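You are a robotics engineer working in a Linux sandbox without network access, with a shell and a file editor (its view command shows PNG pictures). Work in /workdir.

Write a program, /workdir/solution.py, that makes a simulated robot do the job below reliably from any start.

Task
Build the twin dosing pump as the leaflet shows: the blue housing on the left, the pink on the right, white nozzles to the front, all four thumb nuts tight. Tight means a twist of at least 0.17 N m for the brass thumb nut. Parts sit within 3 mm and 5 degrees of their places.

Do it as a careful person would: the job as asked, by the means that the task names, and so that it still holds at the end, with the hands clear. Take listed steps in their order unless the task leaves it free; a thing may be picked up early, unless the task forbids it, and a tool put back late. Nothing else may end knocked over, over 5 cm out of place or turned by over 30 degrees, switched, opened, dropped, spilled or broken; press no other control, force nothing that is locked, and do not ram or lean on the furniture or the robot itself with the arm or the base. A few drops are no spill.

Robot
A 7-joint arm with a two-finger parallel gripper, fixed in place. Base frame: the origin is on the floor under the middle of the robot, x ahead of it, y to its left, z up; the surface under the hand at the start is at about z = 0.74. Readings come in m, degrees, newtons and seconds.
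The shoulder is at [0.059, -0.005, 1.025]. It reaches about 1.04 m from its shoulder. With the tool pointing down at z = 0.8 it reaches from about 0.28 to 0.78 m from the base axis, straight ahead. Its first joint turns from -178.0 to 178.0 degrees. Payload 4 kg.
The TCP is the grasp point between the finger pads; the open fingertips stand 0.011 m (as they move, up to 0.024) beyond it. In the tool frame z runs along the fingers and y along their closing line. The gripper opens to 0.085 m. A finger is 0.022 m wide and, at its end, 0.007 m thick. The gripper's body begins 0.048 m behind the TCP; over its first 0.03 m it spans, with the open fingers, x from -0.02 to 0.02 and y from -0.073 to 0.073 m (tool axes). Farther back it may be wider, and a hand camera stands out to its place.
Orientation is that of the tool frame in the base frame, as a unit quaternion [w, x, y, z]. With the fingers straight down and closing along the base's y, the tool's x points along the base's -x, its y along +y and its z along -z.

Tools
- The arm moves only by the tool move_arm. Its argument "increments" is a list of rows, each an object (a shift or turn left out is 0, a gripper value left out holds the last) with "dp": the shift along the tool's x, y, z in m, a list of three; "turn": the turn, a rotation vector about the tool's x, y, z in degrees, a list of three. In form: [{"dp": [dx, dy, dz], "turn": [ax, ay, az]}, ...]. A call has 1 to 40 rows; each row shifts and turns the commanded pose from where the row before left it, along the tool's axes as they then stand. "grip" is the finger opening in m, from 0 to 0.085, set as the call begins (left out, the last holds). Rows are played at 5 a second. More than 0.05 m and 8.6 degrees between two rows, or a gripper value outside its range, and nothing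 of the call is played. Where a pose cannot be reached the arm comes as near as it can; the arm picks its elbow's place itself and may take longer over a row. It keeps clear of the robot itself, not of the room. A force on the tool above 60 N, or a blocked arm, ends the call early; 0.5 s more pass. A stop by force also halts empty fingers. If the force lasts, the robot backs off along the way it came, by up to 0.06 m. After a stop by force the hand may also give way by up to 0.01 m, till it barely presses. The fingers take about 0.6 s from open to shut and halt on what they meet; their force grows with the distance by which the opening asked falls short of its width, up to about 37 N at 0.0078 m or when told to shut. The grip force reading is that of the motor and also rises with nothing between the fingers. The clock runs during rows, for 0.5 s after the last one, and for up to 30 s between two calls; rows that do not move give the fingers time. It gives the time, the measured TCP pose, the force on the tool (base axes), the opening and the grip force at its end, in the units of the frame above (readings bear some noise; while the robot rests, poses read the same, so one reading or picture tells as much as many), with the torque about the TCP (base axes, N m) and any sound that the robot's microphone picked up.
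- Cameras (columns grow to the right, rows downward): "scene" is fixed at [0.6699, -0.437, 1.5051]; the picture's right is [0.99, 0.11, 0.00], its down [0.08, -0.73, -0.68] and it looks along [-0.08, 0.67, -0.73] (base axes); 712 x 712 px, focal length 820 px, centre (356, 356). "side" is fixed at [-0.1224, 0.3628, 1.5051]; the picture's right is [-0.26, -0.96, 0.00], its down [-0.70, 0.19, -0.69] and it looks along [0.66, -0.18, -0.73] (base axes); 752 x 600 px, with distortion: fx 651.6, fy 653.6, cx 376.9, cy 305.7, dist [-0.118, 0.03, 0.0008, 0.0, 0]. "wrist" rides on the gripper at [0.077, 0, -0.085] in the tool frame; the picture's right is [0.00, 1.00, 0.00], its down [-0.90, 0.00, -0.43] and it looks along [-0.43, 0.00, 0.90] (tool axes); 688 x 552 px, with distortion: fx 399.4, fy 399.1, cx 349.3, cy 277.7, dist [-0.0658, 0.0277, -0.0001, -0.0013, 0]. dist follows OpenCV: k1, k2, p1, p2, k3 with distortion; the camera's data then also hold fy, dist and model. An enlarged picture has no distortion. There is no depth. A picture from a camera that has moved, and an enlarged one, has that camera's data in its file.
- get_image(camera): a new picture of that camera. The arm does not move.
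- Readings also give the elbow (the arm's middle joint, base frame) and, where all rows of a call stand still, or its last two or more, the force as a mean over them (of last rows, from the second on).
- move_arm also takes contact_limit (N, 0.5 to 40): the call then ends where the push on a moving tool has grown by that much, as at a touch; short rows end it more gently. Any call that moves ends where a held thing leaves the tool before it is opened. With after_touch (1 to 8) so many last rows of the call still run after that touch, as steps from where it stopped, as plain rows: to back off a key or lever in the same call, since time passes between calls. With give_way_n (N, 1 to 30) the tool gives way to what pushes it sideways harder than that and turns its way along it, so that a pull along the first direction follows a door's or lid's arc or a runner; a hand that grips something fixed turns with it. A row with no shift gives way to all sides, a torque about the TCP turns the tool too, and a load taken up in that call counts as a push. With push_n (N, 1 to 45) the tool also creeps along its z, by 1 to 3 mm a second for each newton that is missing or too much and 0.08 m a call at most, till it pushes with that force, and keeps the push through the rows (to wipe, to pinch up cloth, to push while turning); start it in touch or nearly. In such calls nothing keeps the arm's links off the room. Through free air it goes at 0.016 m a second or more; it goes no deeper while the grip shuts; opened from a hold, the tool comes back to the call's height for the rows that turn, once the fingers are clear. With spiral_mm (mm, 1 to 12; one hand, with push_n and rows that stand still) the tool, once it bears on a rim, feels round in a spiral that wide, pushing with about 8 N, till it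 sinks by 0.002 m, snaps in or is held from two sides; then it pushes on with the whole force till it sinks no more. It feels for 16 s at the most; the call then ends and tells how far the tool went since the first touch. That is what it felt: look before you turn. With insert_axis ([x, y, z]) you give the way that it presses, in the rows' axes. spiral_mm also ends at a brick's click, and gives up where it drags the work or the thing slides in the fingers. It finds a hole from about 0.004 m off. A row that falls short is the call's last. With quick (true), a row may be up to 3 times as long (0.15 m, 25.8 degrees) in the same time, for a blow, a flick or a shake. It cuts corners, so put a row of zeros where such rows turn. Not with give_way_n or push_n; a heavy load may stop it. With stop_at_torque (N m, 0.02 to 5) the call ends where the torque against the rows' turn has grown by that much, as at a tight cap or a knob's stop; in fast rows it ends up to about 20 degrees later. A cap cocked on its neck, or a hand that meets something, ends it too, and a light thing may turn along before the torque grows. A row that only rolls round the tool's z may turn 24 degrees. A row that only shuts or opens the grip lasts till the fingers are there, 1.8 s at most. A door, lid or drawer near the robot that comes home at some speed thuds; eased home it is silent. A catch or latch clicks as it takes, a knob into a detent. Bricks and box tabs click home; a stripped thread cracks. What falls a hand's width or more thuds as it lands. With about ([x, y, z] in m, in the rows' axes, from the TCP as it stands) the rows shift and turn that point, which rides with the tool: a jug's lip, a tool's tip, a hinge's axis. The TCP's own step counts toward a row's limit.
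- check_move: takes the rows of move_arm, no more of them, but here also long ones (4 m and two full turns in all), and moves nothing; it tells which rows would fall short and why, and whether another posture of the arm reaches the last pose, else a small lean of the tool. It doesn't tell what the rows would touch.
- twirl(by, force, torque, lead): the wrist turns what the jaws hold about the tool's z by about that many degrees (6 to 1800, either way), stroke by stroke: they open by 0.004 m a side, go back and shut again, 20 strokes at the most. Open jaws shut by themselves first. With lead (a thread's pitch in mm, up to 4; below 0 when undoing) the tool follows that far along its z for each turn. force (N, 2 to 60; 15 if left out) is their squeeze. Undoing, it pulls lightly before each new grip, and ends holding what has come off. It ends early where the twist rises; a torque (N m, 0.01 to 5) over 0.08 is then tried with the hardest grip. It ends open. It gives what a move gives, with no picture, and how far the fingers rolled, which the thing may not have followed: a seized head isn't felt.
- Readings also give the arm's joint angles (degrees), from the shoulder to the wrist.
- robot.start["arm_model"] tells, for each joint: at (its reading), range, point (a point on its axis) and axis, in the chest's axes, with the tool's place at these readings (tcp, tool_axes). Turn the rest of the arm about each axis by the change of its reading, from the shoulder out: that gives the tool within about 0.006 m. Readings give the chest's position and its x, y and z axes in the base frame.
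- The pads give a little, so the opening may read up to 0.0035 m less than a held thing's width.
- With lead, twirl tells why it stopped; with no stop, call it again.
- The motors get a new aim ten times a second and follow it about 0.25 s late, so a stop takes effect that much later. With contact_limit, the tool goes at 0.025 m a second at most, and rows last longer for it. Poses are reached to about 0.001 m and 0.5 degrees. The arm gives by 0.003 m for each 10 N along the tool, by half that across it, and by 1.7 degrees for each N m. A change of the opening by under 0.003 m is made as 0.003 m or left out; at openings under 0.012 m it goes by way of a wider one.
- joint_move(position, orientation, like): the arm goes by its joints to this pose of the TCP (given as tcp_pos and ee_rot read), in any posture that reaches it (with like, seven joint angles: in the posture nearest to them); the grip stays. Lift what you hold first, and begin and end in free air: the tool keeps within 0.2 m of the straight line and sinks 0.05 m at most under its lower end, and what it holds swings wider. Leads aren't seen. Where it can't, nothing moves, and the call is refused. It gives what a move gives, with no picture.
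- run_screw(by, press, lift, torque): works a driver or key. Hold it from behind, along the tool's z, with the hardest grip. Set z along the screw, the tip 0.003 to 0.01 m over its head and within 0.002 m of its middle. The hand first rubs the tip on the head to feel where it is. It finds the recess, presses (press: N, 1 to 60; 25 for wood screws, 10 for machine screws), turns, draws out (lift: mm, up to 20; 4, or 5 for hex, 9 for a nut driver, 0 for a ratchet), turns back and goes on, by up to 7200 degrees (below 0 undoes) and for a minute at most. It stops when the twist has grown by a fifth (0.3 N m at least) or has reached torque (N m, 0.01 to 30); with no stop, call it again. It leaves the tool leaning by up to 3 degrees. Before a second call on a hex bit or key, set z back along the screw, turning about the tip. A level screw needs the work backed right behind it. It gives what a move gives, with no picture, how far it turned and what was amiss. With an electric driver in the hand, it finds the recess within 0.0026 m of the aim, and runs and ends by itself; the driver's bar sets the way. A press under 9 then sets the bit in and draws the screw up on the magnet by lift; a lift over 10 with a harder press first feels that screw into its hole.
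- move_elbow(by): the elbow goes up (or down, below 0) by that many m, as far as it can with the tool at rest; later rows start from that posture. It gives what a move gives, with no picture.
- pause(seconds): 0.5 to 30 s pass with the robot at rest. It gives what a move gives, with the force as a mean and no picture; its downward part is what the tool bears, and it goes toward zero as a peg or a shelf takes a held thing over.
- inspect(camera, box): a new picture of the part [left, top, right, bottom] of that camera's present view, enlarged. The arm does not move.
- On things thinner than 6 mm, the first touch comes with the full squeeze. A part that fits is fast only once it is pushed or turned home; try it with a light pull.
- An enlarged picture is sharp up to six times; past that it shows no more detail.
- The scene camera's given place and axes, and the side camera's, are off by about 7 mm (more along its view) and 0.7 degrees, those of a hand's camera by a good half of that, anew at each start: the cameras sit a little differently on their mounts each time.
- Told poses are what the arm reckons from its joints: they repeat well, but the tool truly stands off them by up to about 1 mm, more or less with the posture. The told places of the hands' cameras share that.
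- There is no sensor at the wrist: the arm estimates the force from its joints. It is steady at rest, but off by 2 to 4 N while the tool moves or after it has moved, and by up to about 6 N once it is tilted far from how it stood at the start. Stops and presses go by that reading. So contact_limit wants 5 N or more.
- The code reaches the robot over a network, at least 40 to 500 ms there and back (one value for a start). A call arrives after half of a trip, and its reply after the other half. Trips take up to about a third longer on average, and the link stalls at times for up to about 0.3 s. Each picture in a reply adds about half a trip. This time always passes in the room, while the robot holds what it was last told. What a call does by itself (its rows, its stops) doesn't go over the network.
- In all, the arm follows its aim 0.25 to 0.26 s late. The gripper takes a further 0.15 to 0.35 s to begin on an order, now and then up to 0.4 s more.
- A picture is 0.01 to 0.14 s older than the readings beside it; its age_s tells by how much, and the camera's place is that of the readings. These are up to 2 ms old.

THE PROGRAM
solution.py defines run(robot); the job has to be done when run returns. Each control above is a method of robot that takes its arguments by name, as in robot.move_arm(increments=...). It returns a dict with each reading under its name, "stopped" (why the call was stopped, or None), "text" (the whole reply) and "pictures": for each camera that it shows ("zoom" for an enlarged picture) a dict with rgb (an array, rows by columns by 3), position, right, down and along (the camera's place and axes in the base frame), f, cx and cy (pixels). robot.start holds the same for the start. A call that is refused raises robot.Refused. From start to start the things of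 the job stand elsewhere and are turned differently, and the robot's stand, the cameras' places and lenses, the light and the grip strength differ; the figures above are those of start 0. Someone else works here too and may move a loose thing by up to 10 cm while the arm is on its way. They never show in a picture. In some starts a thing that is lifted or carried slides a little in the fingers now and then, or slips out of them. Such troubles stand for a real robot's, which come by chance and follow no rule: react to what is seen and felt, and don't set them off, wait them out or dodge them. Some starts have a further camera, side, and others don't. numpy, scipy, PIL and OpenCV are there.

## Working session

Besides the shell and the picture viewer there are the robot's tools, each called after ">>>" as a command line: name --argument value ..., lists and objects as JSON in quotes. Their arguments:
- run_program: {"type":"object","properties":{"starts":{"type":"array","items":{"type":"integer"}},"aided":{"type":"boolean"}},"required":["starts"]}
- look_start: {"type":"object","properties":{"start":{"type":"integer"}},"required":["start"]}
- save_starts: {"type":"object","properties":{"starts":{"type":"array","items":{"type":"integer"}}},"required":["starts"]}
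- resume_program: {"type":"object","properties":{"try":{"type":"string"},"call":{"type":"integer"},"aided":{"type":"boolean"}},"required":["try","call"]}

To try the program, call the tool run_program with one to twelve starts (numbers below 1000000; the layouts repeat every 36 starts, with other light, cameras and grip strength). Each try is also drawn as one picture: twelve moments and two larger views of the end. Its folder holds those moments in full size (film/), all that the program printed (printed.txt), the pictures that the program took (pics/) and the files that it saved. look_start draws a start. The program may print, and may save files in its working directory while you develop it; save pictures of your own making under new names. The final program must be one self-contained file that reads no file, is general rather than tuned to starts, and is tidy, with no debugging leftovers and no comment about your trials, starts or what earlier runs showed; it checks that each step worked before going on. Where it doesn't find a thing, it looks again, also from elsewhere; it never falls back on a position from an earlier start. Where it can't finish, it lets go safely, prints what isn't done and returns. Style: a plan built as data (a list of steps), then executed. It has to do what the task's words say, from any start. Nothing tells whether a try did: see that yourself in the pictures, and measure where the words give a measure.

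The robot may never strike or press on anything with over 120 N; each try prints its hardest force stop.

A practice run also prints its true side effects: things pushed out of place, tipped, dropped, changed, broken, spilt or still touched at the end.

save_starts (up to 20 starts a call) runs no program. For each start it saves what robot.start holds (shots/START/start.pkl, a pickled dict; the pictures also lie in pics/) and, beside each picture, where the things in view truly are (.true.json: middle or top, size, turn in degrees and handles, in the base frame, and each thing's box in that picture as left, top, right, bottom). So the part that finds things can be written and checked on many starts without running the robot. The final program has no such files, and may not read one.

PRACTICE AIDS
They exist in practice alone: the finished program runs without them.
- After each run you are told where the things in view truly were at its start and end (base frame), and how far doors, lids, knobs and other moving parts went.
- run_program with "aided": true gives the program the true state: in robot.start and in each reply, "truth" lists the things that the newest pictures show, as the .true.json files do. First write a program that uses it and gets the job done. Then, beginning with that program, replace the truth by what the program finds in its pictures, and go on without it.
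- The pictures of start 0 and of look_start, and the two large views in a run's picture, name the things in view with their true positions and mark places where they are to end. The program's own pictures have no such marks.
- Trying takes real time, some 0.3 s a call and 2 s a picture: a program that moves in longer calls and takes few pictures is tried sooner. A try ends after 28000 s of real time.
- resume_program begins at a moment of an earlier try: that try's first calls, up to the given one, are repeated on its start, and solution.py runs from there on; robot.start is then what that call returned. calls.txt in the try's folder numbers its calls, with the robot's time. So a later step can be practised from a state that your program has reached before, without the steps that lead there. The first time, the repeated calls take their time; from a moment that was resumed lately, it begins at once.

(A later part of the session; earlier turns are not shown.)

```bash
cd /workdir/dev; cat p6_job.py
```

```text
# ---------------------------------------------------------------- the job

TRIES = 8
SNUG, TIGHT = 0.22, 0.32   # N m; the reading of the torque may be off by 0.1
LOOKOUT_Z = 1.08
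LOOKOUTS = [(0.56, 24, bearing) for bearing in (-48, -24, 0, 24, 48)] + \
           [(0.44, 0, bearing) for bearing in (48, 24, 0, -24, -48)]
FAR_LOOKOUTS = [(0.5, 12, bearing) for bearing in (-72, -36, -12, 12, 36, 72)]
STATIONS = ((0, 0), (0, 25), (-70, 20), (-150, 0), (70, 20), (150, 0))


class Job:
    def __init__(self, robot):
        self.robot = robot
        self.hand = Hand(robot)
        self.eyes = Eyes(robot, self.hand)
        self.bench = Bench()
        self.planner = Planner(self.bench, self.hand)
        self.held, self.width = None, 0.0
        self.stray = None    # where the part of this step was lost, until it stands upright again
        self.jams = 0

    def level(self):
        """The height of the TCP at which the hand and what it holds pass over everything."""
        return CLEAR_Z + max(0.025, np.linalg.norm(self.held.middle) + self.held.kind.extent if self.held else 0)

    def view(self, point=None, radius=0.0):
        """The camera's whole view, or an enlarged one of what lies within radius (mm) of the point."""
        view = self.eyes.whole() if point is None else self.eyes.close_up(point, radius)
        if self.held:
            view.blockers.append((self.held.kind.bulk, view.tool @ self.held.pose, 1.5 * MM))
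        return view

    def lookout(self, centre, distance, tilt, bearing):
        """The pose high above the bench that lies at that distance and bearing from the centre's."""
        bearing += self.hand.bearing(centre)
        return self.hand.within_reach(frame(self.hand.around(bearing, distance, LOOKOUT_Z), pointing(bearing, tilt)))

    # ---- finding the drive

    def find_drive(self):
        """Looks for the drive from where the hand is, and then from lookouts to both sides."""
        bench, shape = self.bench, self.bench.assembly()
        centre = (self.hand.pose if bench.drive is None else bench.drive)[:3, 3].copy()
        for bearing in (None, 0, 20, 40, -20, -40, -60, -80, 60, 80):
            if bearing is not None:
                self.hand.travel(self.lookout(centre, 0.5, 14, bearing), LOOKOUT_Z)
            found = detect_drive(self.view(), shape, bench.top_rings())
            if found:
                view = self.view(place(found.pose, [0, 0, 0.075]), 100)
                found = fit(shape, found.pose, [view], (3, 3, 3, 0.5, 0.5, 2), (3, 1.5, 0.8))
            if found and found.share > 0.4:
                yaw = yaw_of(found.pose)
                if bench.drive is None:
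                    bench.drive = frame(found.pose[:3, 3], yaw=yaw)
                else:
                    before = yaw_of(bench.drive)
                    bench.drive = frame([*found.pose[:2, 3], bench.table], yaw=before + wrap(yaw - before, 180))
                return
        raise Trouble("the drive was not found")

    def calibrate(self):
        """Looks at the drive from all round, to learn how the camera sits on its mount."""
        bench, sightings = self.bench, []
        middle = np.append(bench.drive[:2, 3], TABLE_Z + DECK * MM)
        for twist, tilt in STATIONS:
            self.hand.travel(self.eyes.station(middle, self.hand.bearing(middle) + twist, tilt, 0.23), 0.93)
            view = self.view()
            rough = locate(DRIVE, bench.drive, [view], 20, 3, 6).pose
            views = [self.view(place(rough, [x * MM, 0, 0.075]), 53) for x in (-SHAFT_X, SHAFT_X)]
            found = fit(DRIVE.shape, rough, views, (10, 10, 10, 1, 1, 3))
            if found.share < 0.3:
                raise Trouble("the drive is not where it was")
            sightings.append((view.pose, found))
        correction, drive, misfits = calibrate(sightings, self.eyes.correction)
        if max(misfits) > 4:
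            raise Trouble("the looks at the drive do not agree")
        self.eyes.correction, bench.drive, bench.table = correction, drive, drive[2, 3]

    def find_front(self):
        """Looks at the long face that is turned towards the robot. The front is the one with the labels."""
        bench = self.bench
        bearing = self.hand.bearing(bench.drive[:3, 3])
        if abs(wrap(yaw_of(bench.drive) - 90 - bearing)) < 90:
            bench.drive = bench.drive @ frame(yaw=180)
        twist = np.clip(wrap(yaw_of(bench.drive) - 90 - bearing), -150, 150)
        face = place(bench.drive, np.array([0, -BODY[1], 33]) * MM)
        self.hand.travel(self.eyes.station(face, bearing + twist, -16, 0.27), 0.93)
        view = self.view()
        self.follow_drive([view])
        if label_contrast(view, bench.drive) < 0.3:
            bench.drive = bench.drive @ frame(yaw=180)

    # ---- finding the parts

    def scan(self, near=None):
        """Notes the parts in view that are not yet known, each after a closer look."""
        view = self.view()
        for kind in PARTS:
            for pose in detect(view, kind):
                thing = Thing(kind, pose)
                if self.bench.is_new(thing) and (near is None or apart(near, thing.position) < 0.15):
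                    self.confirm(thing)
        return view

    def confirm(self, thing):
        kind, view = thing.kind, self.view(thing.middle, 1.1 * thing.kind.radius + 8)
        found = locate(kind, thing.pose, [view], 3, 4, 3)
        side = facing(view, found.pose) if kind.period == 360 else 1.0
        whole = found.count > 0.85 * len(view.bare().outline(kind.shape, found.pose)[0])
        if found.share > 0.55 and whole and has_colour(kind, found.pose, view) and abs(side) > 0.25:
            thing.pose = frame(found.pose[:3, 3], yaw=yaw_of(found.pose) + 180 * (side < 0))
            self.bench.loose.append(thing)

    def survey(self):
        bench, views = self.bench, []
        for lookout in LOOKOUTS:
            self.hand.travel(self.lookout(bench.drive[:3, 3], *lookout), LOOKOUT_Z, WIDE_OPEN)
            views.append(self.scan())
        bench.trays = detect_trays(views, bench.drive[:3, 3])
        bench.fixtures = [place(tray, TRAY_SHAPE.skin()) for tray in bench.trays]
        bench.spots = [tray[:3, 3] for tray in bench.trays]
        if len(bench.trays) == 2:
            bench.fixtures.append(detect_leaflet(views, bench.trays, self.hand.shoulder))

    def lookouts_from(self, point):
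        """All the lookouts, those that are nearest to the point first."""
        poses = [self.lookout(self.bench.drive[:3, 3], *lookout) for lookout in LOOKOUTS + FAR_LOOKOUTS]
        return sorted(poses, key=lambda pose: apart(place(pose, [0, 0, 0.3]), point))

    def find(self, step):
        """A loose part for the step. If none is known, looks for one from the lookouts."""
        bench, start = self.bench, self.hand.pose[:3, 3]
        lookouts = self.lookouts_from(start)
        while not any(thing.kind is step.kind for thing in bench.loose):
            if not lookouts:
                self.stray = start
                raise Trouble(f"no {step.kind.name} was found standing")
            self.hand.travel(lookouts.pop(0), LOOKOUT_Z, WIDE_OPEN)
            self.scan()
        return min((thing for thing in bench.loose if thing.kind is step.kind),
                   key=lambda thing: apart(thing.position, bench.seat(step)[:3, 3]))

    # ---- a part that was lost

    def stray_view(self, thing):
        return self.view(thing.middle, 1.1 * thing.kind.extent / MM + 14).behind(*self.bench.blockers(thing))

    def examine(self, thing, spot, first):
        """Adds views from two sides to the first, to measure how the thing lies. Tells whether it is there."""
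        kind, views = thing.kind, [first]
        for twist in (-75, 75):
            station = self.eyes.station(spot, self.hand.bearing(spot) + twist, -10, 0.27)
            self.hand.travel(station, self.level())
            views.append(self.stray_view(thing))
        found = triangulate(kind, spot, views)
        thing.pose = found.pose
        if kind.period == 360 and sum(facing(view, found.pose) for view in views) < 0:
            thing.pose = found.pose @ frame(yaw=180)
        note("examine", kind.name, f"{found.share:.2f}/{found.count}", thing.position * 1e3, round(lean_of(thing.pose)), thing.pose[:3, 2])
        return found.share > 0.5 and not self.bench.is_known(thing)

    def search(self, kind):
        """Looks for a part that may lie anyhow: round the place where it was lost, and then from the lookouts."""
        bench, near = self.bench, self.bench.floor(self.stray)
        for station in [self.eyes.station(near, self.hand.bearing(near), 8, 0.32)] + self.lookouts_from(near):
            self.hand.travel(station, self.level(), WIDE_OPEN)
            view, leads = self.view(), []
            guesses = detect_strays(view, kind, bench.tiles(view))
            guesses = [guess for guess in guesses if not bench.is_known(Thing(kind, guess.pose))]
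            for guess in sorted(guesses, key=lambda guess: apart(guess.spot, near) - 2 * guess.score)[:6]:
                close = self.stray_view(Thing(kind, guess.pose))
                found = stray_fits(close, kind, guess.spot)[0]
                note("  lead", round(guess.score, 2), guess.spot * 1e3, f"{found.share:.2f}/{found.count}", round(lean_of(found.pose)))
                if found.share > 0.5 and found.count > 40:
                    leads.append((found, guess.spot, close))
            for found, spot, close in sorted(leads, key=lambda lead: -merit(lead[0]))[:3]:
                thing = Thing(kind, found.pose)
                if self.examine(thing, spot, close):
                    return thing
        raise DeadEnd(f"no {kind.name} was found")

    def retrieve(self, step):
        """Finds the lost part and turns it upright, by halves if need be, unless it has landed well."""
        hand, bench = self.hand, self.bench
        for _ in range(TRIES):
            if self.held:
                self.set_down()
            hand.unwind()
            thing = self.search(step.kind)
            if step.kind is ROLLER and thing.pose[:3, 2] @ thing.position < 0:
                # Either end may be its top; the one that points up or away from the robot is the easier.
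                thing.pose = thing.pose @ frame(2 * ROLLER.middle, FLIP)
            self.stray = thing.middle
            if bench.is_seated(thing.pose, step):
                bench.built[step] = inverse(bench.drive) @ upright(thing.pose)
            elif bench.is_standing(thing):
                bench.loose.append(Thing(step.kind, upright(thing.pose)))
            else:
                hold = self.planner.stray_hold(thing)
                self.planner.snags.append(hold.tool)
                hand.travel(raised(hold.tool, 2 * step.kind.extent), self.level(), hold.width + 10)
                self.take(thing, hold.tool, hold.width)
                continue
            self.stray = None
            return
        raise DeadEnd(f"the {step.kind.name} could not be stood upright")

    # ---- picking up

    def look_at(self, thing, slack, swing):
        """Measures where the thing stands. If it is gone, it is forgotten and looked for close by."""
        view = self.view(thing.middle, 1.1 * thing.kind.radius + slack + 4)
        view.blockers += self.bench.blockers(thing)
        pose = frame(self.bench.floor(thing.position), thing.pose[:3, :3])
        found = locate(thing.kind, pose, [view], slack, swing, 0.3)
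        if found.share < 0.35:
            self.bench.loose.remove(thing)
            raise Trouble(f"the {thing.kind.name} is not where it was")
        thing.pose = upright(found.pose)

    def pick(self, thing, step):
        hand, planner, level = self.hand, self.planner, self.level()
        hold = planner.hold(thing, step)
        planner.snags.append(hold.tool)
        hand.travel(hand.within_reach(raised(hold.tool, level - hold.tool[2, 3])), level, hold.width + 30)
        self.scan(thing.position)
        self.look_at(thing, 6, 5)
        planner.snags.pop()
        hold = planner.hold(thing, step)
        planner.snags.append(hold.tool)
        grasp = inverse(hold.tool) @ thing.pose
        hover = (thing.kind.height - thing.kind.tip + 14) * MM
        hand.travel(raised(hold.tool, hover), level, hold.width + 8)
        self.look_at(thing, 2, 2)
        tool = thing.pose @ inverse(grasp)
        hand.go(raised(tool, hover - 8 * MM))
        self.take(thing, tool, hold.width)
        self.check_hold()

    def take(self, thing, tool, width):
        """Feels down to that pose of the tool, closes the fingers on the thing, and lifts it."""
        hand = self.hand
        opening = hand.opening
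        if hand.feel(tool, 8, 2.5 * MM) > 2.5:
            raise Trouble(f"the fingers met something beside the {thing.kind.name}")
        if not -4.5 < hand.set_grip(0) - width < 1.5:
            hand.set_grip(opening)
            raise Trouble(f"the fingers did not close on the {thing.kind.name}")
        self.planner.snags.pop()
        if thing in self.bench.loose:
            self.bench.loose.remove(thing)
            self.bench.spots.append(thing.position)
        self.held, self.width, self.jams = Thing(thing.kind, inverse(hand.pose) @ thing.pose), width, 0
        hand.go(raised(hand.aim, 0.03), step=0.01)

    def check_hold(self):
        """Measures how the part sits in the fingers; it may have slid."""
        kind = self.held.kind
        view = self.eyes.close_up(place(self.hand.pose, self.held.middle), 1.1 * kind.radius + 9)
        found = locate_held(kind, view, self.held.pose)
        if found.share < 0.35:
            self.jams += 1
            raise Trouble(f"the {kind.name} is not in the fingers as it should be")
        self.held.pose = inverse(view.tool) @ found.pose

    def holds_on(self):
        return self.held is not None and abs(self.hand.opening - self.width + 1.5) < 4

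    # ---- putting on

    def follow_drive(self, views):
        """Measures where the drive is. The parts on it have some play, so they count only as proof."""
        bench = self.bench
        expected, spread = frame([*bench.drive[:2, 3], bench.table], bench.drive[:3, :3]), (1, 1, 0.4, 0.02, 0.02, 0.5)
        parts = (bench.parts(), expected, 0.5 * MM)
        found = fit(DRIVE.shape, expected, [view.behind(parts) for view in views], spread, (3, 1.5, 0.8, 0.4))
        if found.share < 0.5 and fit(bench.assembly(), found.pose, views, spread).share < 0.35:
            self.find_drive()
            raise Trouble("the drive is not where it was")
        bench.drive = upright(found.pose)

    def follow_part(self, step, view, spread):
        """Measures where the step's part is on the drive; what it carries goes along. Tells whether it was seen."""
        bench = self.bench
        steps, shape = bench.group(step)
        view = view.behind((bench.assembly(steps), bench.drive, 0.3 * MM))
        found = fit(shape, bench.drive @ bench.built[step], [view], spread)
        if found.share < 0.4:
            return False
        change = inverse(bench.drive) @ upright(found.pose) @ inverse(bench.built[step])
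        for other in steps:
            bench.built[other] = change @ bench.built[other]
        return True

    def sight_seat(self, step):
        """Measures afresh where the step's part has to go."""
        whole = self.view()
        side = np.sign((step.base or step).spot[0])
        spot = (step.spot[:2] if step.kind is NUT else (side * SHAFT_X, 0))
        view = self.view(place(self.bench.drive, np.array([*spot, 85]) * MM), 50)
        self.follow_drive([view, whole])
        if step.base and not self.follow_part(step.base, view, (0.7, 0.7, 0.1, 0.05, 0.05, 5)):
            raise Trouble(f"the {step.base.name} cannot be made out")

    def height_over(self, seat):
        return (place(self.hand.pose, self.held.position)[2] - seat[2, 3]) / MM

    def let_go(self, room=4.0):
        hand, self.held = self.hand, None
        hand.set_grip(self.width + room)
        hand.go(raised(hand.aim, 0.03), step=0.01)
        hand.go(raised(hand.aim, 0.01), max(60, self.width + 20))

    def set_down(self):
        """Puts the held part on a free spot, as upright as the hand can."""
        hand, held = self.hand, self.held
        tool = self.planner.setting_down(held, self.width)
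        self.planner.snags.append(tool)
        hand.travel(raised(tool, 12 * MM), self.level())
        self.planner.snags.pop()
        hand.feel(raised(tool, -12 * MM), 6)
        thing = Thing(held.kind, hand.pose @ held.pose)
        note("release", round(lean_of(thing.pose)), round(self.hand.twist(tool)), offset(hand.pose, tool)[2].round(1), hand.joints)
        if self.stray is None and self.holds_on():
            self.bench.loose.append(Thing(held.kind, upright(thing.pose)))
        else:
            self.stray = thing.middle
        self.let_go(10)

    def mount(self, step):
        hand, bench = self.hand, self.bench
        landing = self.planner.mounting(step, self.held, self.width, bench.obstacles(bench.seat(step)[:3, 3]))
        if landing.cost > regrip_cost(step.kind) or self.jams >= 2:
            return self.set_down()
        rest = THREAD - NUT_SEAT if step.kind is NUT else landing.drop

        def tool_at(height):
            return bench.seat(step) @ frame(height * MM * UP, yaw=landing.yaw) @ inverse(self.held.pose)

        def is_on():
            return self.height_over(bench.seat(step)) < rest + min(3, (step.entry - rest) / 2)

        above = tool_at((CLEAR_Z - bench.seat(step)[2, 3]) / MM)
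        back = turn([0, 0, heading_of(above)])[:, 0] * (30 + 0.7 * step.kind.radius) * MM
        self.planner.snags.append(above)
        hand.travel(hand.within_reach(frame(above[:3, 3] - back, above[:3, :3])), self.level())
        self.check_hold()
        self.sight_seat(step)
        hand.travel(tool_at(step.entry + 6), above[2, 3])
        self.check_hold()
        hand.go(tool_at(step.entry + 3))
        hand.feel(tool_at(landing.drop or rest - 1.5), 13)
        note("landed", step.name, landing, round(self.height_over(bench.seat(step)) - rest, 2), hand.reply["force"])
        if self.holds_on() and not is_on():
            hand.work_in()
            note("WORKED IN", round(self.height_over(bench.seat(step)) - rest, 2), hand.reply["stopped"])
        if not (self.holds_on() and is_on()):
            self.jams += 1
            raise Trouble(f"the {step.name} did not go on")
        bench.built[step] = inverse(bench.drive) @ raised(bench.seat(step), (rest - landing.drop) * MM)
        if step.kind is NUT:
            self.twirl(step, 150, SNUG)
        else:
            self.let_go()

    def check_seat(self, step):
        """Looks whether the part of that step is in its seat, and returns how high (mm) it is above it."""
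        bench = self.bench
        part = Thing(step.kind, bench.drive @ bench.built[step])
        view = self.view(part.middle, 1.2 * step.kind.radius + 7)
        if step.kind is NUT:
            bench.built[step] = inverse(bench.drive) @ locate(NUT, part.pose, [view], 1.5, 10, 0.5).pose
        seen = self.follow_part(step, view, (0.5, 0.5, 2, 0.1, 0.1, 6))
        pose = bench.drive @ bench.built[step]
        note("seat", step.name, offset(pose, bench.seat(step)))
        if not (seen and bench.is_seated(pose, step)):
            del bench.built[step]
            self.stray = part.middle
            raise Trouble(f"the {step.name} is not in its seat")
        return offset(pose, bench.seat(step))[2]

    def twirl(self, step, angle, torque):
        """Turns the nut that is between the fingers. Tells whether the torque was reached."""
        reply = self.hand.resume(self.robot.twirl(by=angle, force=15, torque=torque, lead=PITCH))
        note("twirl", reply.get("fingers rolled"), reply.get("strokes"), reply["stopped"], reply["joint angles"], reply["force"])
        self.held = None
        self.hand.set_grip(self.width + 10)
        lower = raised(self.bench.built[step], -reply.get("fingers rolled", 0) / 360 * PITCH * MM)
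        self.bench.built[step] = raised(lower, max(0.0, NUT_SEAT * MM - lower[2, 3]))
        return "torque" in (reply["stopped"] or "")

    def screw(self, step):
        """Runs the nut down its stud until it is snug, and then tightens it."""
        hand, bench, snug, slipped = self.hand, self.bench, False, False

        def tool_at(height):
            grasp = place(bench.drive @ bench.built[step], (NUT.tip + fingertip(self.width) + height) * MM * UP)
            return frame(grasp, pointing(hand.bearing(grasp) + TWIRL_TWIST))

        if np.linalg.norm(offset(hand.pose, tool_at(0))[:3]) > 8:
            hand.travel(tool_at(20), self.level(), self.width + 10)
        for _ in range(8):
            down = self.check_seat(step) < (THREAD - NUT_SEAT) / 2
            hand.travel(tool_at(0), 0)
            if not (snug and down):
                snug = self.twirl(step, 900, SNUG)
            elif self.twirl(step, 90, TIGHT) or slipped:
                return self.let_go()
            else:
                snug, slipped = False, True
        raise Trouble(f"the {step.name} did not get tight")

    # ---- the steps

    def recover(self):
        """Brings the hand back to a safe height, with the part if it still has it."""
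        hand = self.hand
        hand.follow([hand.aim])
        if self.held and not self.holds_on():
            self.held, self.stray = None, place(hand.pose, self.held.middle)
        hand.rise(self.level())
        hand.unwind()

    def insist(self, action, *arguments):
        """Repeats the action until it goes through."""
        for attempt in range(1, TRIES + 1):
            try:
                return action(*arguments)
            except Trouble as trouble:
                self.recover()
                if attempt == TRIES or isinstance(trouble, DeadEnd):
                    raise

    def get_bearings(self):
        self.hand.unwind()
        self.find_drive()
        self.calibrate()
        self.find_front()

    def do(self, step):
        for _ in range(6):
            if self.stray is not None:
                self.retrieve(step)
            if step in self.bench.built:
                break
            if self.held is None:
                self.hand.unwind()
                self.pick(self.find(step), step)
            self.mount(step)
        else:
            raise DeadEnd(f"there is no way to hold the {step.kind.name} for its seat")
        if step.kind is NUT:
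            self.screw(step)
        self.check_seat(step)
        self.planner.snags.clear()

    def withdraw(self):
        """Sets down what is still in the hand, and lifts the hand clear."""
        self.recover()
        if self.held:
            self.insist(self.set_down)
        self.hand.rise(1.0)


def run(robot):
    job, left = Job(robot), list(PLAN)
    try:
        job.insist(job.get_bearings)
        job.insist(job.survey)
        while left:
            job.insist(job.do, left[0])
            left.pop(0)
    except Trouble as trouble:
        print(f"Stopped because {trouble}. Not done:", ", ".join(step.name for step in left))
    try:
        job.withdraw()
    except Trouble as trouble:
        print(f"A part is still in the hand because {trouble}.")
```

```bash
cd /workdir/dev; cat p1_vision.py
```

```text
"""Builds the twin dosing pump of the leaflet, guided by the wrist camera.

Lengths are in metres and angles in degrees, except where a name or a comment says mm.
A pose is a 4 by 4 matrix. The frame of a part has its origin in the middle of its foot.
"""
from collections import namedtuple
from copy import copy
from dataclasses import dataclass, replace
from functools import cache
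from itertools import product
from typing import Callable

import cv2
import numpy as np
from scipy.spatial.transform import Rotation

MM = 1e-3
UP = np.array([0.0, 0.0, 1.0])


class Trouble(Exception):
    """Something did not work, and the step has to be tried afresh."""


class DeadEnd(Trouble):
    """Trying again would not help."""


# ---------------------------------------------------------------- geometry


def turn(vector):
    """Rotation matrix of a rotation vector in degrees."""
    return Rotation.from_rotvec(np.asarray(vector, float), degrees=True).as_matrix()


def turn_of(matrix):
    return Rotation.from_matrix(matrix).as_rotvec(degrees=True)


def frame(position=(0, 0, 0), rotation=None, yaw=0.0):
    pose = np.eye(4)
    pose[:3, :3] = turn([0, 0, yaw]) if rotation is None else rotation
    pose[:3, 3] = position
    return pose


def inverse(pose):
    return frame(-pose[:3, :3].T @ pose[:3, 3], pose[:3, :3].T)


def place(pose, points):
    return np.asarray(points, float) @ pose[:3, :3].T + pose[:3, 3]


def nudged(pose, step):
    """The pose shifted by step[:3] (mm) and turned about its origin by step[3:] (degrees)."""
    return frame(pose[:3, 3] + np.asarray(step[:3]) * MM, turn(step[3:]) @ pose[:3, :3])


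def yaw_of(pose):
    return float(np.degrees(np.arctan2(pose[1, 0], pose[0, 0])))


def lean_of(pose):
    return float(np.degrees(np.arccos(np.clip(pose[2, 2], -1, 1))))


def upright(pose):
    return frame(pose[:3, 3], yaw=yaw_of(pose))


def wrap(angle, period=360.0):
    return (angle + period / 2) % period - period / 2


def apart(a, b):
    """The level distance between points."""
    return np.linalg.norm(a[..., :2] - b[..., :2], axis=-1)


def spaced(first, last, step):
    return np.linspace(first, last, int(np.ceil(abs(last - first) / step)) + 1)


class Shape:
    """Edges to look for and solids that hide them. Built in mm, z up from the foot."""

    def __init__(self):
        self.edges, self.cylinders, self.boxes = [], [], []
        self._skin = None

    def edge(self, points, tangents, outward, sign):
        """sign is 1 where the inside is the brighter side, -1 where it is the darker, else 0."""
        ones = np.ones((len(points), 1))
        self.edges.append(np.hstack([points * MM, tangents * ones, outward * ones, sign * ones]))

    def circle(self, x, y, z, r, count, sign=0):
        a = (np.arange(count) + 0.5) * 2 * np.pi / count
        out = np.stack([np.cos(a), np.sin(a), 0 * a], 1)
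        self.edge([x, y, z] + r * out, np.cross([0, 0, 1], out), out, sign)

    def polygon(self, corners, z, count, sign=0, margin=0.12):
        """A level polygon with its corners given counter-clockwise."""
        corners = np.array([[x, y, z] for x, y in corners], float)
        sides = np.repeat(np.roll(corners, -1, 0) - corners, count, 0)
        along = sides / np.linalg.norm(sides, axis=1, keepdims=True)
        share = np.tile(np.linspace(margin, 1 - margin, count), len(corners))[:, None]
        self.edge(np.repeat(corners, count, 0) + share * sides, along, np.cross(along, UP), sign)

    def rectangle(self, x, y, z, half_x, half_y, count, sign=0, yaw=0.0, margin=0.12):
        corners = np.array([[1, 1], [-1, 1], [-1, -1], [1, -1]]) * [half_x, half_y]
        self.polygon(corners @ turn([0, 0, yaw])[:2, :2].T + [x, y], z, count, sign, margin)

    def cylinder(self, x, y, low, high, r, count=0):
        """An upright solid; with count, its two outlines are edges as well."""
        self.cylinders.append((x * MM, y * MM, low * MM, high * MM, r * MM, count))

    def box(self, centre, half, yaw=0.0):
        self.boxes.append((frame(np.array(centre) * MM, yaw=yaw), np.array(half) * MM))

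    def add(self, other, pose):
        """Takes in another shape that stands upright at the pose."""
        rows = np.vstack(other.edges)
        turned = (rows[:, 3:9].reshape(-1, 3) @ pose[:3, :3].T).reshape(-1, 6)
        self.edges.append(np.hstack([place(pose, rows[:, :3]), turned, rows[:, 9:]]))
        for x, y, low, high, r, count in other.cylinders:
            x, y, z = place(pose, [x, y, 0])
            self.cylinders.append((x, y, z + low, z + high, r, count))
        self.boxes += [(pose @ box, half) for box, half in other.boxes]

    def core(self):
        """Only what looks the same however the shape is turned about its axis."""
        shape = Shape()
        radii = [np.linalg.norm(rows[:, :2], axis=1) for rows in self.edges]
        shape.edges = [rows for rows, r in zip(self.edges, radii) if r.min() > 0.93 * r.max()]
        shape.cylinders = [each for each in self.cylinders if each[:2] == (0, 0)]
        return shape

    def samples(self, eye):
        """Rows of point, tangent, outward direction and sign, as seen from eye."""
        rows = list(self.edges)
        for x, y, low, high, r, count in self.cylinders:
            dx, dy = eye[0] - x, eye[1] - y
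            spread = np.arccos(min(1.0, r / max(np.hypot(dx, dy), 1e-9)))
            for a in np.arctan2(dy, dx) + np.array([spread, -spread]):
                c, s = np.cos(a), np.sin(a)
                row = np.tile([x + r * c, y + r * s, 0, 0, 0, 1, c, s, 0, 0], (count, 1))
                row[:, 2] = low + (high - low) * np.linspace(0.15, 0.9, count)
                rows.append(row)
        return np.vstack(rows)

    def skin(self):
        """Points that cover the solids' sides and tops."""
        if self._skin is None:
            points = []
            for x, y, low, high, r, _ in self.cylinders:
                rings = [(r, z) for z in spaced(low, high, 3 * MM)] + [(q, high) for q in spaced(0, r, 5 * MM)]
                for q, z in rings:
                    a = spaced(0, 2 * np.pi, min(0.6, 2.5 * MM / max(q, 1e-4)))
                    points.append(np.stack([x + q * np.cos(a), y + q * np.sin(a), z + 0 * a], 1))
            for pose, half in self.boxes:
                step = np.clip(np.sort(half)[1] / 6, 2.5 * MM, 10 * MM)
                grid = np.stack(np.meshgrid(*(spaced(-h, h, step) for h in half)), -1).reshape(-1, 3)
                points.append(place(pose, grid[(np.abs(grid) >= half - 1e-9).any(1)]))
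            self._skin = np.vstack(points)
        return self._skin

    def lowest(self, pose):
        return float((self.skin() @ pose[2, :3]).min() + pose[2, 3])

    def hides(self, points, eye, grow):
        """Which points lie behind the solids, these being grown by grow (m)."""
        hidden = np.zeros(len(points), bool)
        ray = eye - points
        ray = np.where(np.abs(ray) < 1e-9, 1e-9, ray)
        a = (ray[:, :2] ** 2).sum(1)
        for x, y, low, high, r, _ in self.cylinders:
            d = points[:, :2] - [x, y]
            b = (d * ray[:, :2]).sum(1)
            root = b * b - a * ((d * d).sum(1) - (r + grow) ** 2)
            half = np.sqrt(np.maximum(root, 0))
            z0, z1 = (low - grow - points[:, 2]) / ray[:, 2], (high + grow - points[:, 2]) / ray[:, 2]
            enter = np.maximum(np.maximum((-b - half) / a, np.minimum(z0, z1)), 0)
            leave = np.minimum(np.minimum((-b + half) / a, np.maximum(z0, z1)), 1)
            hidden |= (root > 0) & (enter < leave)
        for pose, half in self.boxes:
            p, d = (points - pose[:3, 3]) @ pose[:3, :3], ray @ pose[:3, :3]
            d = np.where(np.abs(d) < 1e-9, 1e-9, d)
            t0, t1 = (-half - grow - p) / d, (half + grow - p) / d
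            hidden |= np.maximum(np.minimum(t0, t1).max(1), 0) < np.minimum(np.maximum(t0, t1).min(1), 1)
        return hidden


# ---------------------------------------------------------------- pictures

class View:
    """A picture with its camera. told is the camera's pose as read, pose the corrected one."""

    def __init__(self, picture, correction=np.eye(4)):
        self.rgb = np.asarray(picture["rgb"], np.uint8)
        axes = np.stack([picture["right"], picture["down"], picture["along"]], 1)
        self.told = frame(picture["position"], Rotation.from_matrix(axes).as_matrix())
        self.pose = self.told @ correction
        self.focal = np.array([picture["f"], picture.get("fy", picture["f"])])
        self.centre = np.array([picture["cx"], picture["cy"]]) - 0.5
        self.dist = picture.get("dist")
        self.size = np.array(self.rgb.shape[1::-1])
        self.blockers, self.layout = [], None
        self._slopes = {}

    def behind(self, *blockers):
        """The same view, with more things in the way."""
        view = copy(self)
        view.blockers = self.blockers + list(blockers)
        return view

    def bare(self):
        view = copy(self)
        view.blockers = []
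        return view

    def blurred(self, sigma):
        view = copy(self)
        view.rgb = cv2.GaussianBlur(self.rgb, (0, 0), sigma)
        return view

    def project(self, points):
        local = (np.asarray(points, float) - self.pose[:3, 3]) @ self.pose[:3, :3]
        flat = local[..., :2] / np.maximum(local[..., 2:], 1e-3)
        if self.dist is not None:
            k1, k2, p1, p2, k3 = self.dist
            x, y = flat[..., 0], flat[..., 1]
            r2 = np.minimum(x * x + y * y, 2.0)
            k = 1 + r2 * (k1 + r2 * (k2 + r2 * k3))
            flat = np.stack([x * k + 2 * p1 * x * y + p2 * (r2 + 2 * x * x),
                             y * k + p1 * (r2 + 2 * y * y) + 2 * p2 * x * y], -1)
        return flat * self.focal + self.centre

    def flat(self, corner, size, z, step):
        """The picture laid out on the level z, x along its columns, with a mask of what it covers."""
        x, y = (corner[i] + step * np.arange(size[i]) for i in (0, 1))
        grid = np.stack([*np.meshgrid(x, y), np.full((len(y), len(x)), z)], -1)
        pixels = self.project(grid)
        image = cv2.remap(self.rgb, pixels.astype(np.float32), None, cv2.INTER_CUBIC)
        return image, self.inside(pixels)

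    def colour(self, points):
        """The mean colour at the points, as logarithms."""
        pixels = self.project(points).astype(np.float32)
        return np.log(cv2.remap(self.rgb, pixels[None], None, cv2.INTER_LINEAR)[0].mean(0) + 8.0)

    def inside(self, pixels, margin=2):
        return ((pixels >= margin) & (pixels < self.size - 1 - margin)).all(-1)

    def blocked(self, points):
        """Which points lie behind the blockers; each is a shape, its pose, and a margin (m)."""
        hidden = np.zeros(len(points), bool)
        for shape, pose, margin in self.blockers:
            back = inverse(pose)
            hidden |= shape.hides(place(back, points), place(back, self.pose[:3, 3]), margin)
        return hidden

    def shows(self, points):
        return self.inside(self.project(points), 10).all() and not self.blocked(points).any()

    def scale(self, point):
        """Pixels to a millimetre at that point."""
        return self.focal[0] * MM / max((point - self.pose[:3, 3]) @ self.pose[:3, 2], 0.01)

    def slopes(self, blur):
        """Colour gradients along columns and rows, as the height of a step edge."""
        blur = round(blur * 2) / 2
        if blur not in self._slopes:
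            smooth = cv2.GaussianBlur(np.sqrt(self.rgb.astype(np.float32) + 8) * 16, (0, 0), blur)
            gain = 2.5 * np.hypot(blur, 1.0) / 8
            self._slopes[blur] = [cv2.Sobel(smooth, cv2.CV_32F, i, 1 - i, scale=gain) for i in (1, 0)]
        return self._slopes[blur]

    def outline(self, shape, pose):
        """The shape's visible edge samples: their index, points, pixels, normals and signs."""
        eye = place(inverse(pose), self.pose[:3, 3])
        rows = shape.samples(eye)
        points = place(pose, rows[:, :3])
        pixels = self.project(points)
        keep = self.inside(pixels, 4) & ~shape.hides(rows[:, :3], eye, -0.15 * MM) & ~self.blocked(points)
        tangent = self.project(place(pose, rows[:, :3] + 1e-4 * rows[:, 3:6])) - pixels
        outward = self.project(place(pose, rows[:, :3] + 1e-4 * rows[:, 6:9])) - pixels
        length = np.linalg.norm(tangent, axis=1)
        keep &= length > 0.01 * self.scale(pose[:3, 3])
        normal = tangent[:, ::-1] * [1, -1] / np.maximum(length, 1e-9)[:, None]
        normal *= np.where((normal * outward).sum(1) < 0, -1, 1)[:, None]
        return np.flatnonzero(keep), rows[keep, :3], pixels[keep], normal[keep], rows[keep, 9]

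    def strength(self, pixels, normal, sign, blur):
        """How much of an edge with that normal and sign lies at pixels (samples by places by 2)."""
        at = np.ascontiguousarray(pixels, np.float32)
        gx, gy = (cv2.remap(g, at, None, cv2.INTER_LINEAR) for g in self.slopes(blur))
        nx, ny = (normal[:, i, None, None].astype(np.float32) for i in (0, 1))
        across, along = gx * nx + gy * ny, gy * nx - gx * ny
        size = np.sqrt(np.einsum("ijk,ijk->ij", across, across) / 3)
        stray = np.sqrt(np.einsum("ijk,ijk->ij", along, along) / 3)
        wrong = across.sum(2) * sign[:, None] > 0
        return np.where(wrong, 0, size) * (stray < 0.6 * size + 1)

    def match(self, shape, pose, reach):
        """The picture's edges within reach (mm) of the shape's: index, points, normals, pixels, weights."""
        index, points, pixels, normal, sign = self.outline(shape, pose)
        if not len(index):
            return index, points, normal, pixels, sign
        span = max(2.5, reach * self.scale(pose[:3, 3]))
        blur = float(np.clip(span / 6, 1, 3))
        offsets = np.arange(-np.ceil(span) - 1, np.ceil(span) + 2)
        s = self.strength(pixels[:, None] + offsets[None, :, None] * normal[:, None], normal, sign, blur)
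        before, here, after = s[:, :-2], s[:, 1:-1], s[:, 2:]
        peak = (here > before) & (here >= after) & (here > 5) & (before > 0) & (after > 0)
        worth = peak * here / (here + 25) * np.exp(-(offsets[1:-1] / span) ** 2)
        best, each = worth.argmax(1), np.arange(len(s))
        a, b, c = before[each, best], here[each, best], after[each, best]
        shift = offsets[1:-1][best] + 0.5 * (a - c) / np.minimum(a - 2 * b + c, -1e-6) * peak[each, best]
        return index, points, normal, pixels + shift[:, None] * normal, peak[each, best] * b / (b + 12)


Fit = namedtuple("Fit", "pose share count doubt")


def merit(found):
    """Ranks fits of one shape: the edges that they explain count for them, those that they lack against them."""
    return found.count * (found.share - 0.35)


def misfit(view, pose, points, normal, found):
    """Distances (mm) of model points from the edges found, and their change with a nudge of the pose."""
    world = place(pose, points)
    pixels, scale = view.project(world), view.scale(pose[:3, 3])
    slope = np.stack([((view.project(world + 0.1 * MM * axis) - pixels) * normal).sum(1)
                      for axis in np.eye(3)], 1) / (0.1 * scale)
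    lever = np.cross((world - pose[:3, 3]) / MM, slope) * np.pi / 180
    return ((pixels - found) * normal).sum(1) / scale, np.hstack([slope, lever])


def offset(pose, origin):
    """The nudge that takes origin to pose."""
    return np.concatenate([(pose[:3, 3] - origin[:3, 3]) / MM, turn_of(pose[:3, :3] @ origin[:3, :3].T)])


def fit(shape, pose, views, spread, reaches=(1.5, 0.8, 0.4), expected=None, axes=np.eye(3)):
    """Moves the shape onto the pictures' edges.

    spread tells how far (mm, degrees, along the given axes) it may be from expected. share is the
    part of its visible outline that then lies on an edge, doubt the covariance of the pose found.
    """
    expected = pose if expected is None else expected
    basis = np.kron(np.eye(2), axes)
    prior = basis @ np.diag(np.asarray(spread, float) ** -2) @ basis.T
    for reach in reaches:
        matches = [view.match(shape, pose, reach)[1:] for view in views]
        for _ in range(4):
            matrix, pull, good, count = prior.copy(), prior @ offset(pose, expected), 0, 0
            for view, (points, normal, found, weight) in zip(views, matches):
                pixel = 1 / view.scale(pose[:3, 3])
                error, slopes = misfit(view, pose, points, normal, found)
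                trust = weight / (1 + (error / max(reach / 4, 0.6 * pixel)) ** 2) / max(0.12, 0.6 * pixel) ** 2
                matrix += slopes.T @ (slopes * trust[:, None])
                pull += slopes.T @ (error * trust)
                good += ((weight > 0) & (np.abs(error) < max(0.25, 0.9 * pixel))).sum()
                count += len(points)
            pose = nudged(pose, -np.linalg.solve(matrix, pull))
    return Fit(pose, good / max(count, 12), count, np.linalg.inv(matrix))


def seek(shape, poses, views, shifts, grain):
    """Of all the poses, each moved by all the shifts (m, grain mm apart), the one that fits best."""
    best, best_score = poses[0], -np.inf
    for pose in poses:
        total = np.zeros(len(shifts))
        for view in views:
            _, points, _, normal, sign = view.outline(shape, pose)
            if len(points):
                blur = float(np.clip(0.6 * grain * view.scale(pose[:3, 3]), 1, 5))
                pixels = view.project(place(pose, points)[:, None] + shifts)
                s = view.strength(pixels, normal, sign, blur)
                total += (s / (s + 20) - 0.15).sum(0)
        if total.max() > best_score:
            best, best_score = frame(pose[:3, 3] + shifts[total.argmax()], pose[:3, :3]), total.max()
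    return best


def lattice(*ranges):
    """All combinations of the values (mm) along x, y and z, as shifts in m."""
    return np.array(list(product(*ranges)), float) * MM


def spun(pose, angles):
    return [pose @ frame(yaw=angle) for angle in angles]


class Layout:
    """The edges of some views, laid out on the level z. Their directions are kept as doubled angles."""

    def __init__(self, views, middle, half, z, step):
        self.corner, self.z, self.step = np.asarray(middle[:2]) - half, z, step
        count = int(2 * half / step)
        total, cover = np.zeros((count, count), np.complex64), np.zeros((count, count), np.float32)
        for view in views:
            image, seen = view.flat(self.corner, (count, count), z, step)
            smooth = cv2.GaussianBlur(np.sqrt(image.astype(np.float32) + 8) * 16, (0, 0), 0.8)
            slope = cv2.Sobel(smooth, cv2.CV_32F, 1, 0) + 1j * cv2.Sobel(smooth, cv2.CV_32F, 0, 1)
            field = (slope * slope).mean(2)
            total += field / (np.abs(field) + 600) * seen
            cover += seen
        self.field = total / np.maximum(cover, 1)

    def response(self, points, normals, weights=1.0):
        """How well an outline (complex points about its middle, and their normals) fits at each place."""
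        weights = weights * np.ones(len(points))
        half = int(np.abs(points).max() / self.step) + 2
        kernel = np.zeros((2 * half + 1, 2 * half + 1), np.complex64)
        x, y = (np.round(part / self.step).astype(int) + half for part in (points.real, points.imag))
        np.add.at(kernel, (y, x), normals ** 2 * weights / weights.sum())
        return sum(cv2.filter2D(part(self.field), -1, part(kernel), borderType=cv2.BORDER_CONSTANT)
                   for part in (np.real, np.imag))

    def best_turns(self, edges, yaws):
        """For each place, how well the level edges of a shape fit there at best, and at which of the yaws."""
        points, normals = edges[:, 0] + 1j * edges[:, 1], edges[:, 6] + 1j * edges[:, 7]
        best, turns = np.zeros(self.field.shape), np.zeros(self.field.shape)
        for yaw, spin in zip(yaws, np.exp(1j * np.radians(yaws))):
            response = self.response(points * spin, normals * spin)
            turns[response > best] = yaw
            best = np.maximum(best, response)
        return best, turns

    def peaks(self, response, apart, least, count):
        """The best places in a response: their x and y, and their index in it."""
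        size = 2 * int(apart / self.step) + 1
        rows, columns = np.nonzero((response == cv2.dilate(response, np.ones((size, size)))) & (response > least))
        best = np.argsort(-response[rows, columns])[:count]
        return [(self.corner + self.step * np.array([columns[i], rows[i]]), (rows[i], columns[i])) for i in best]
```

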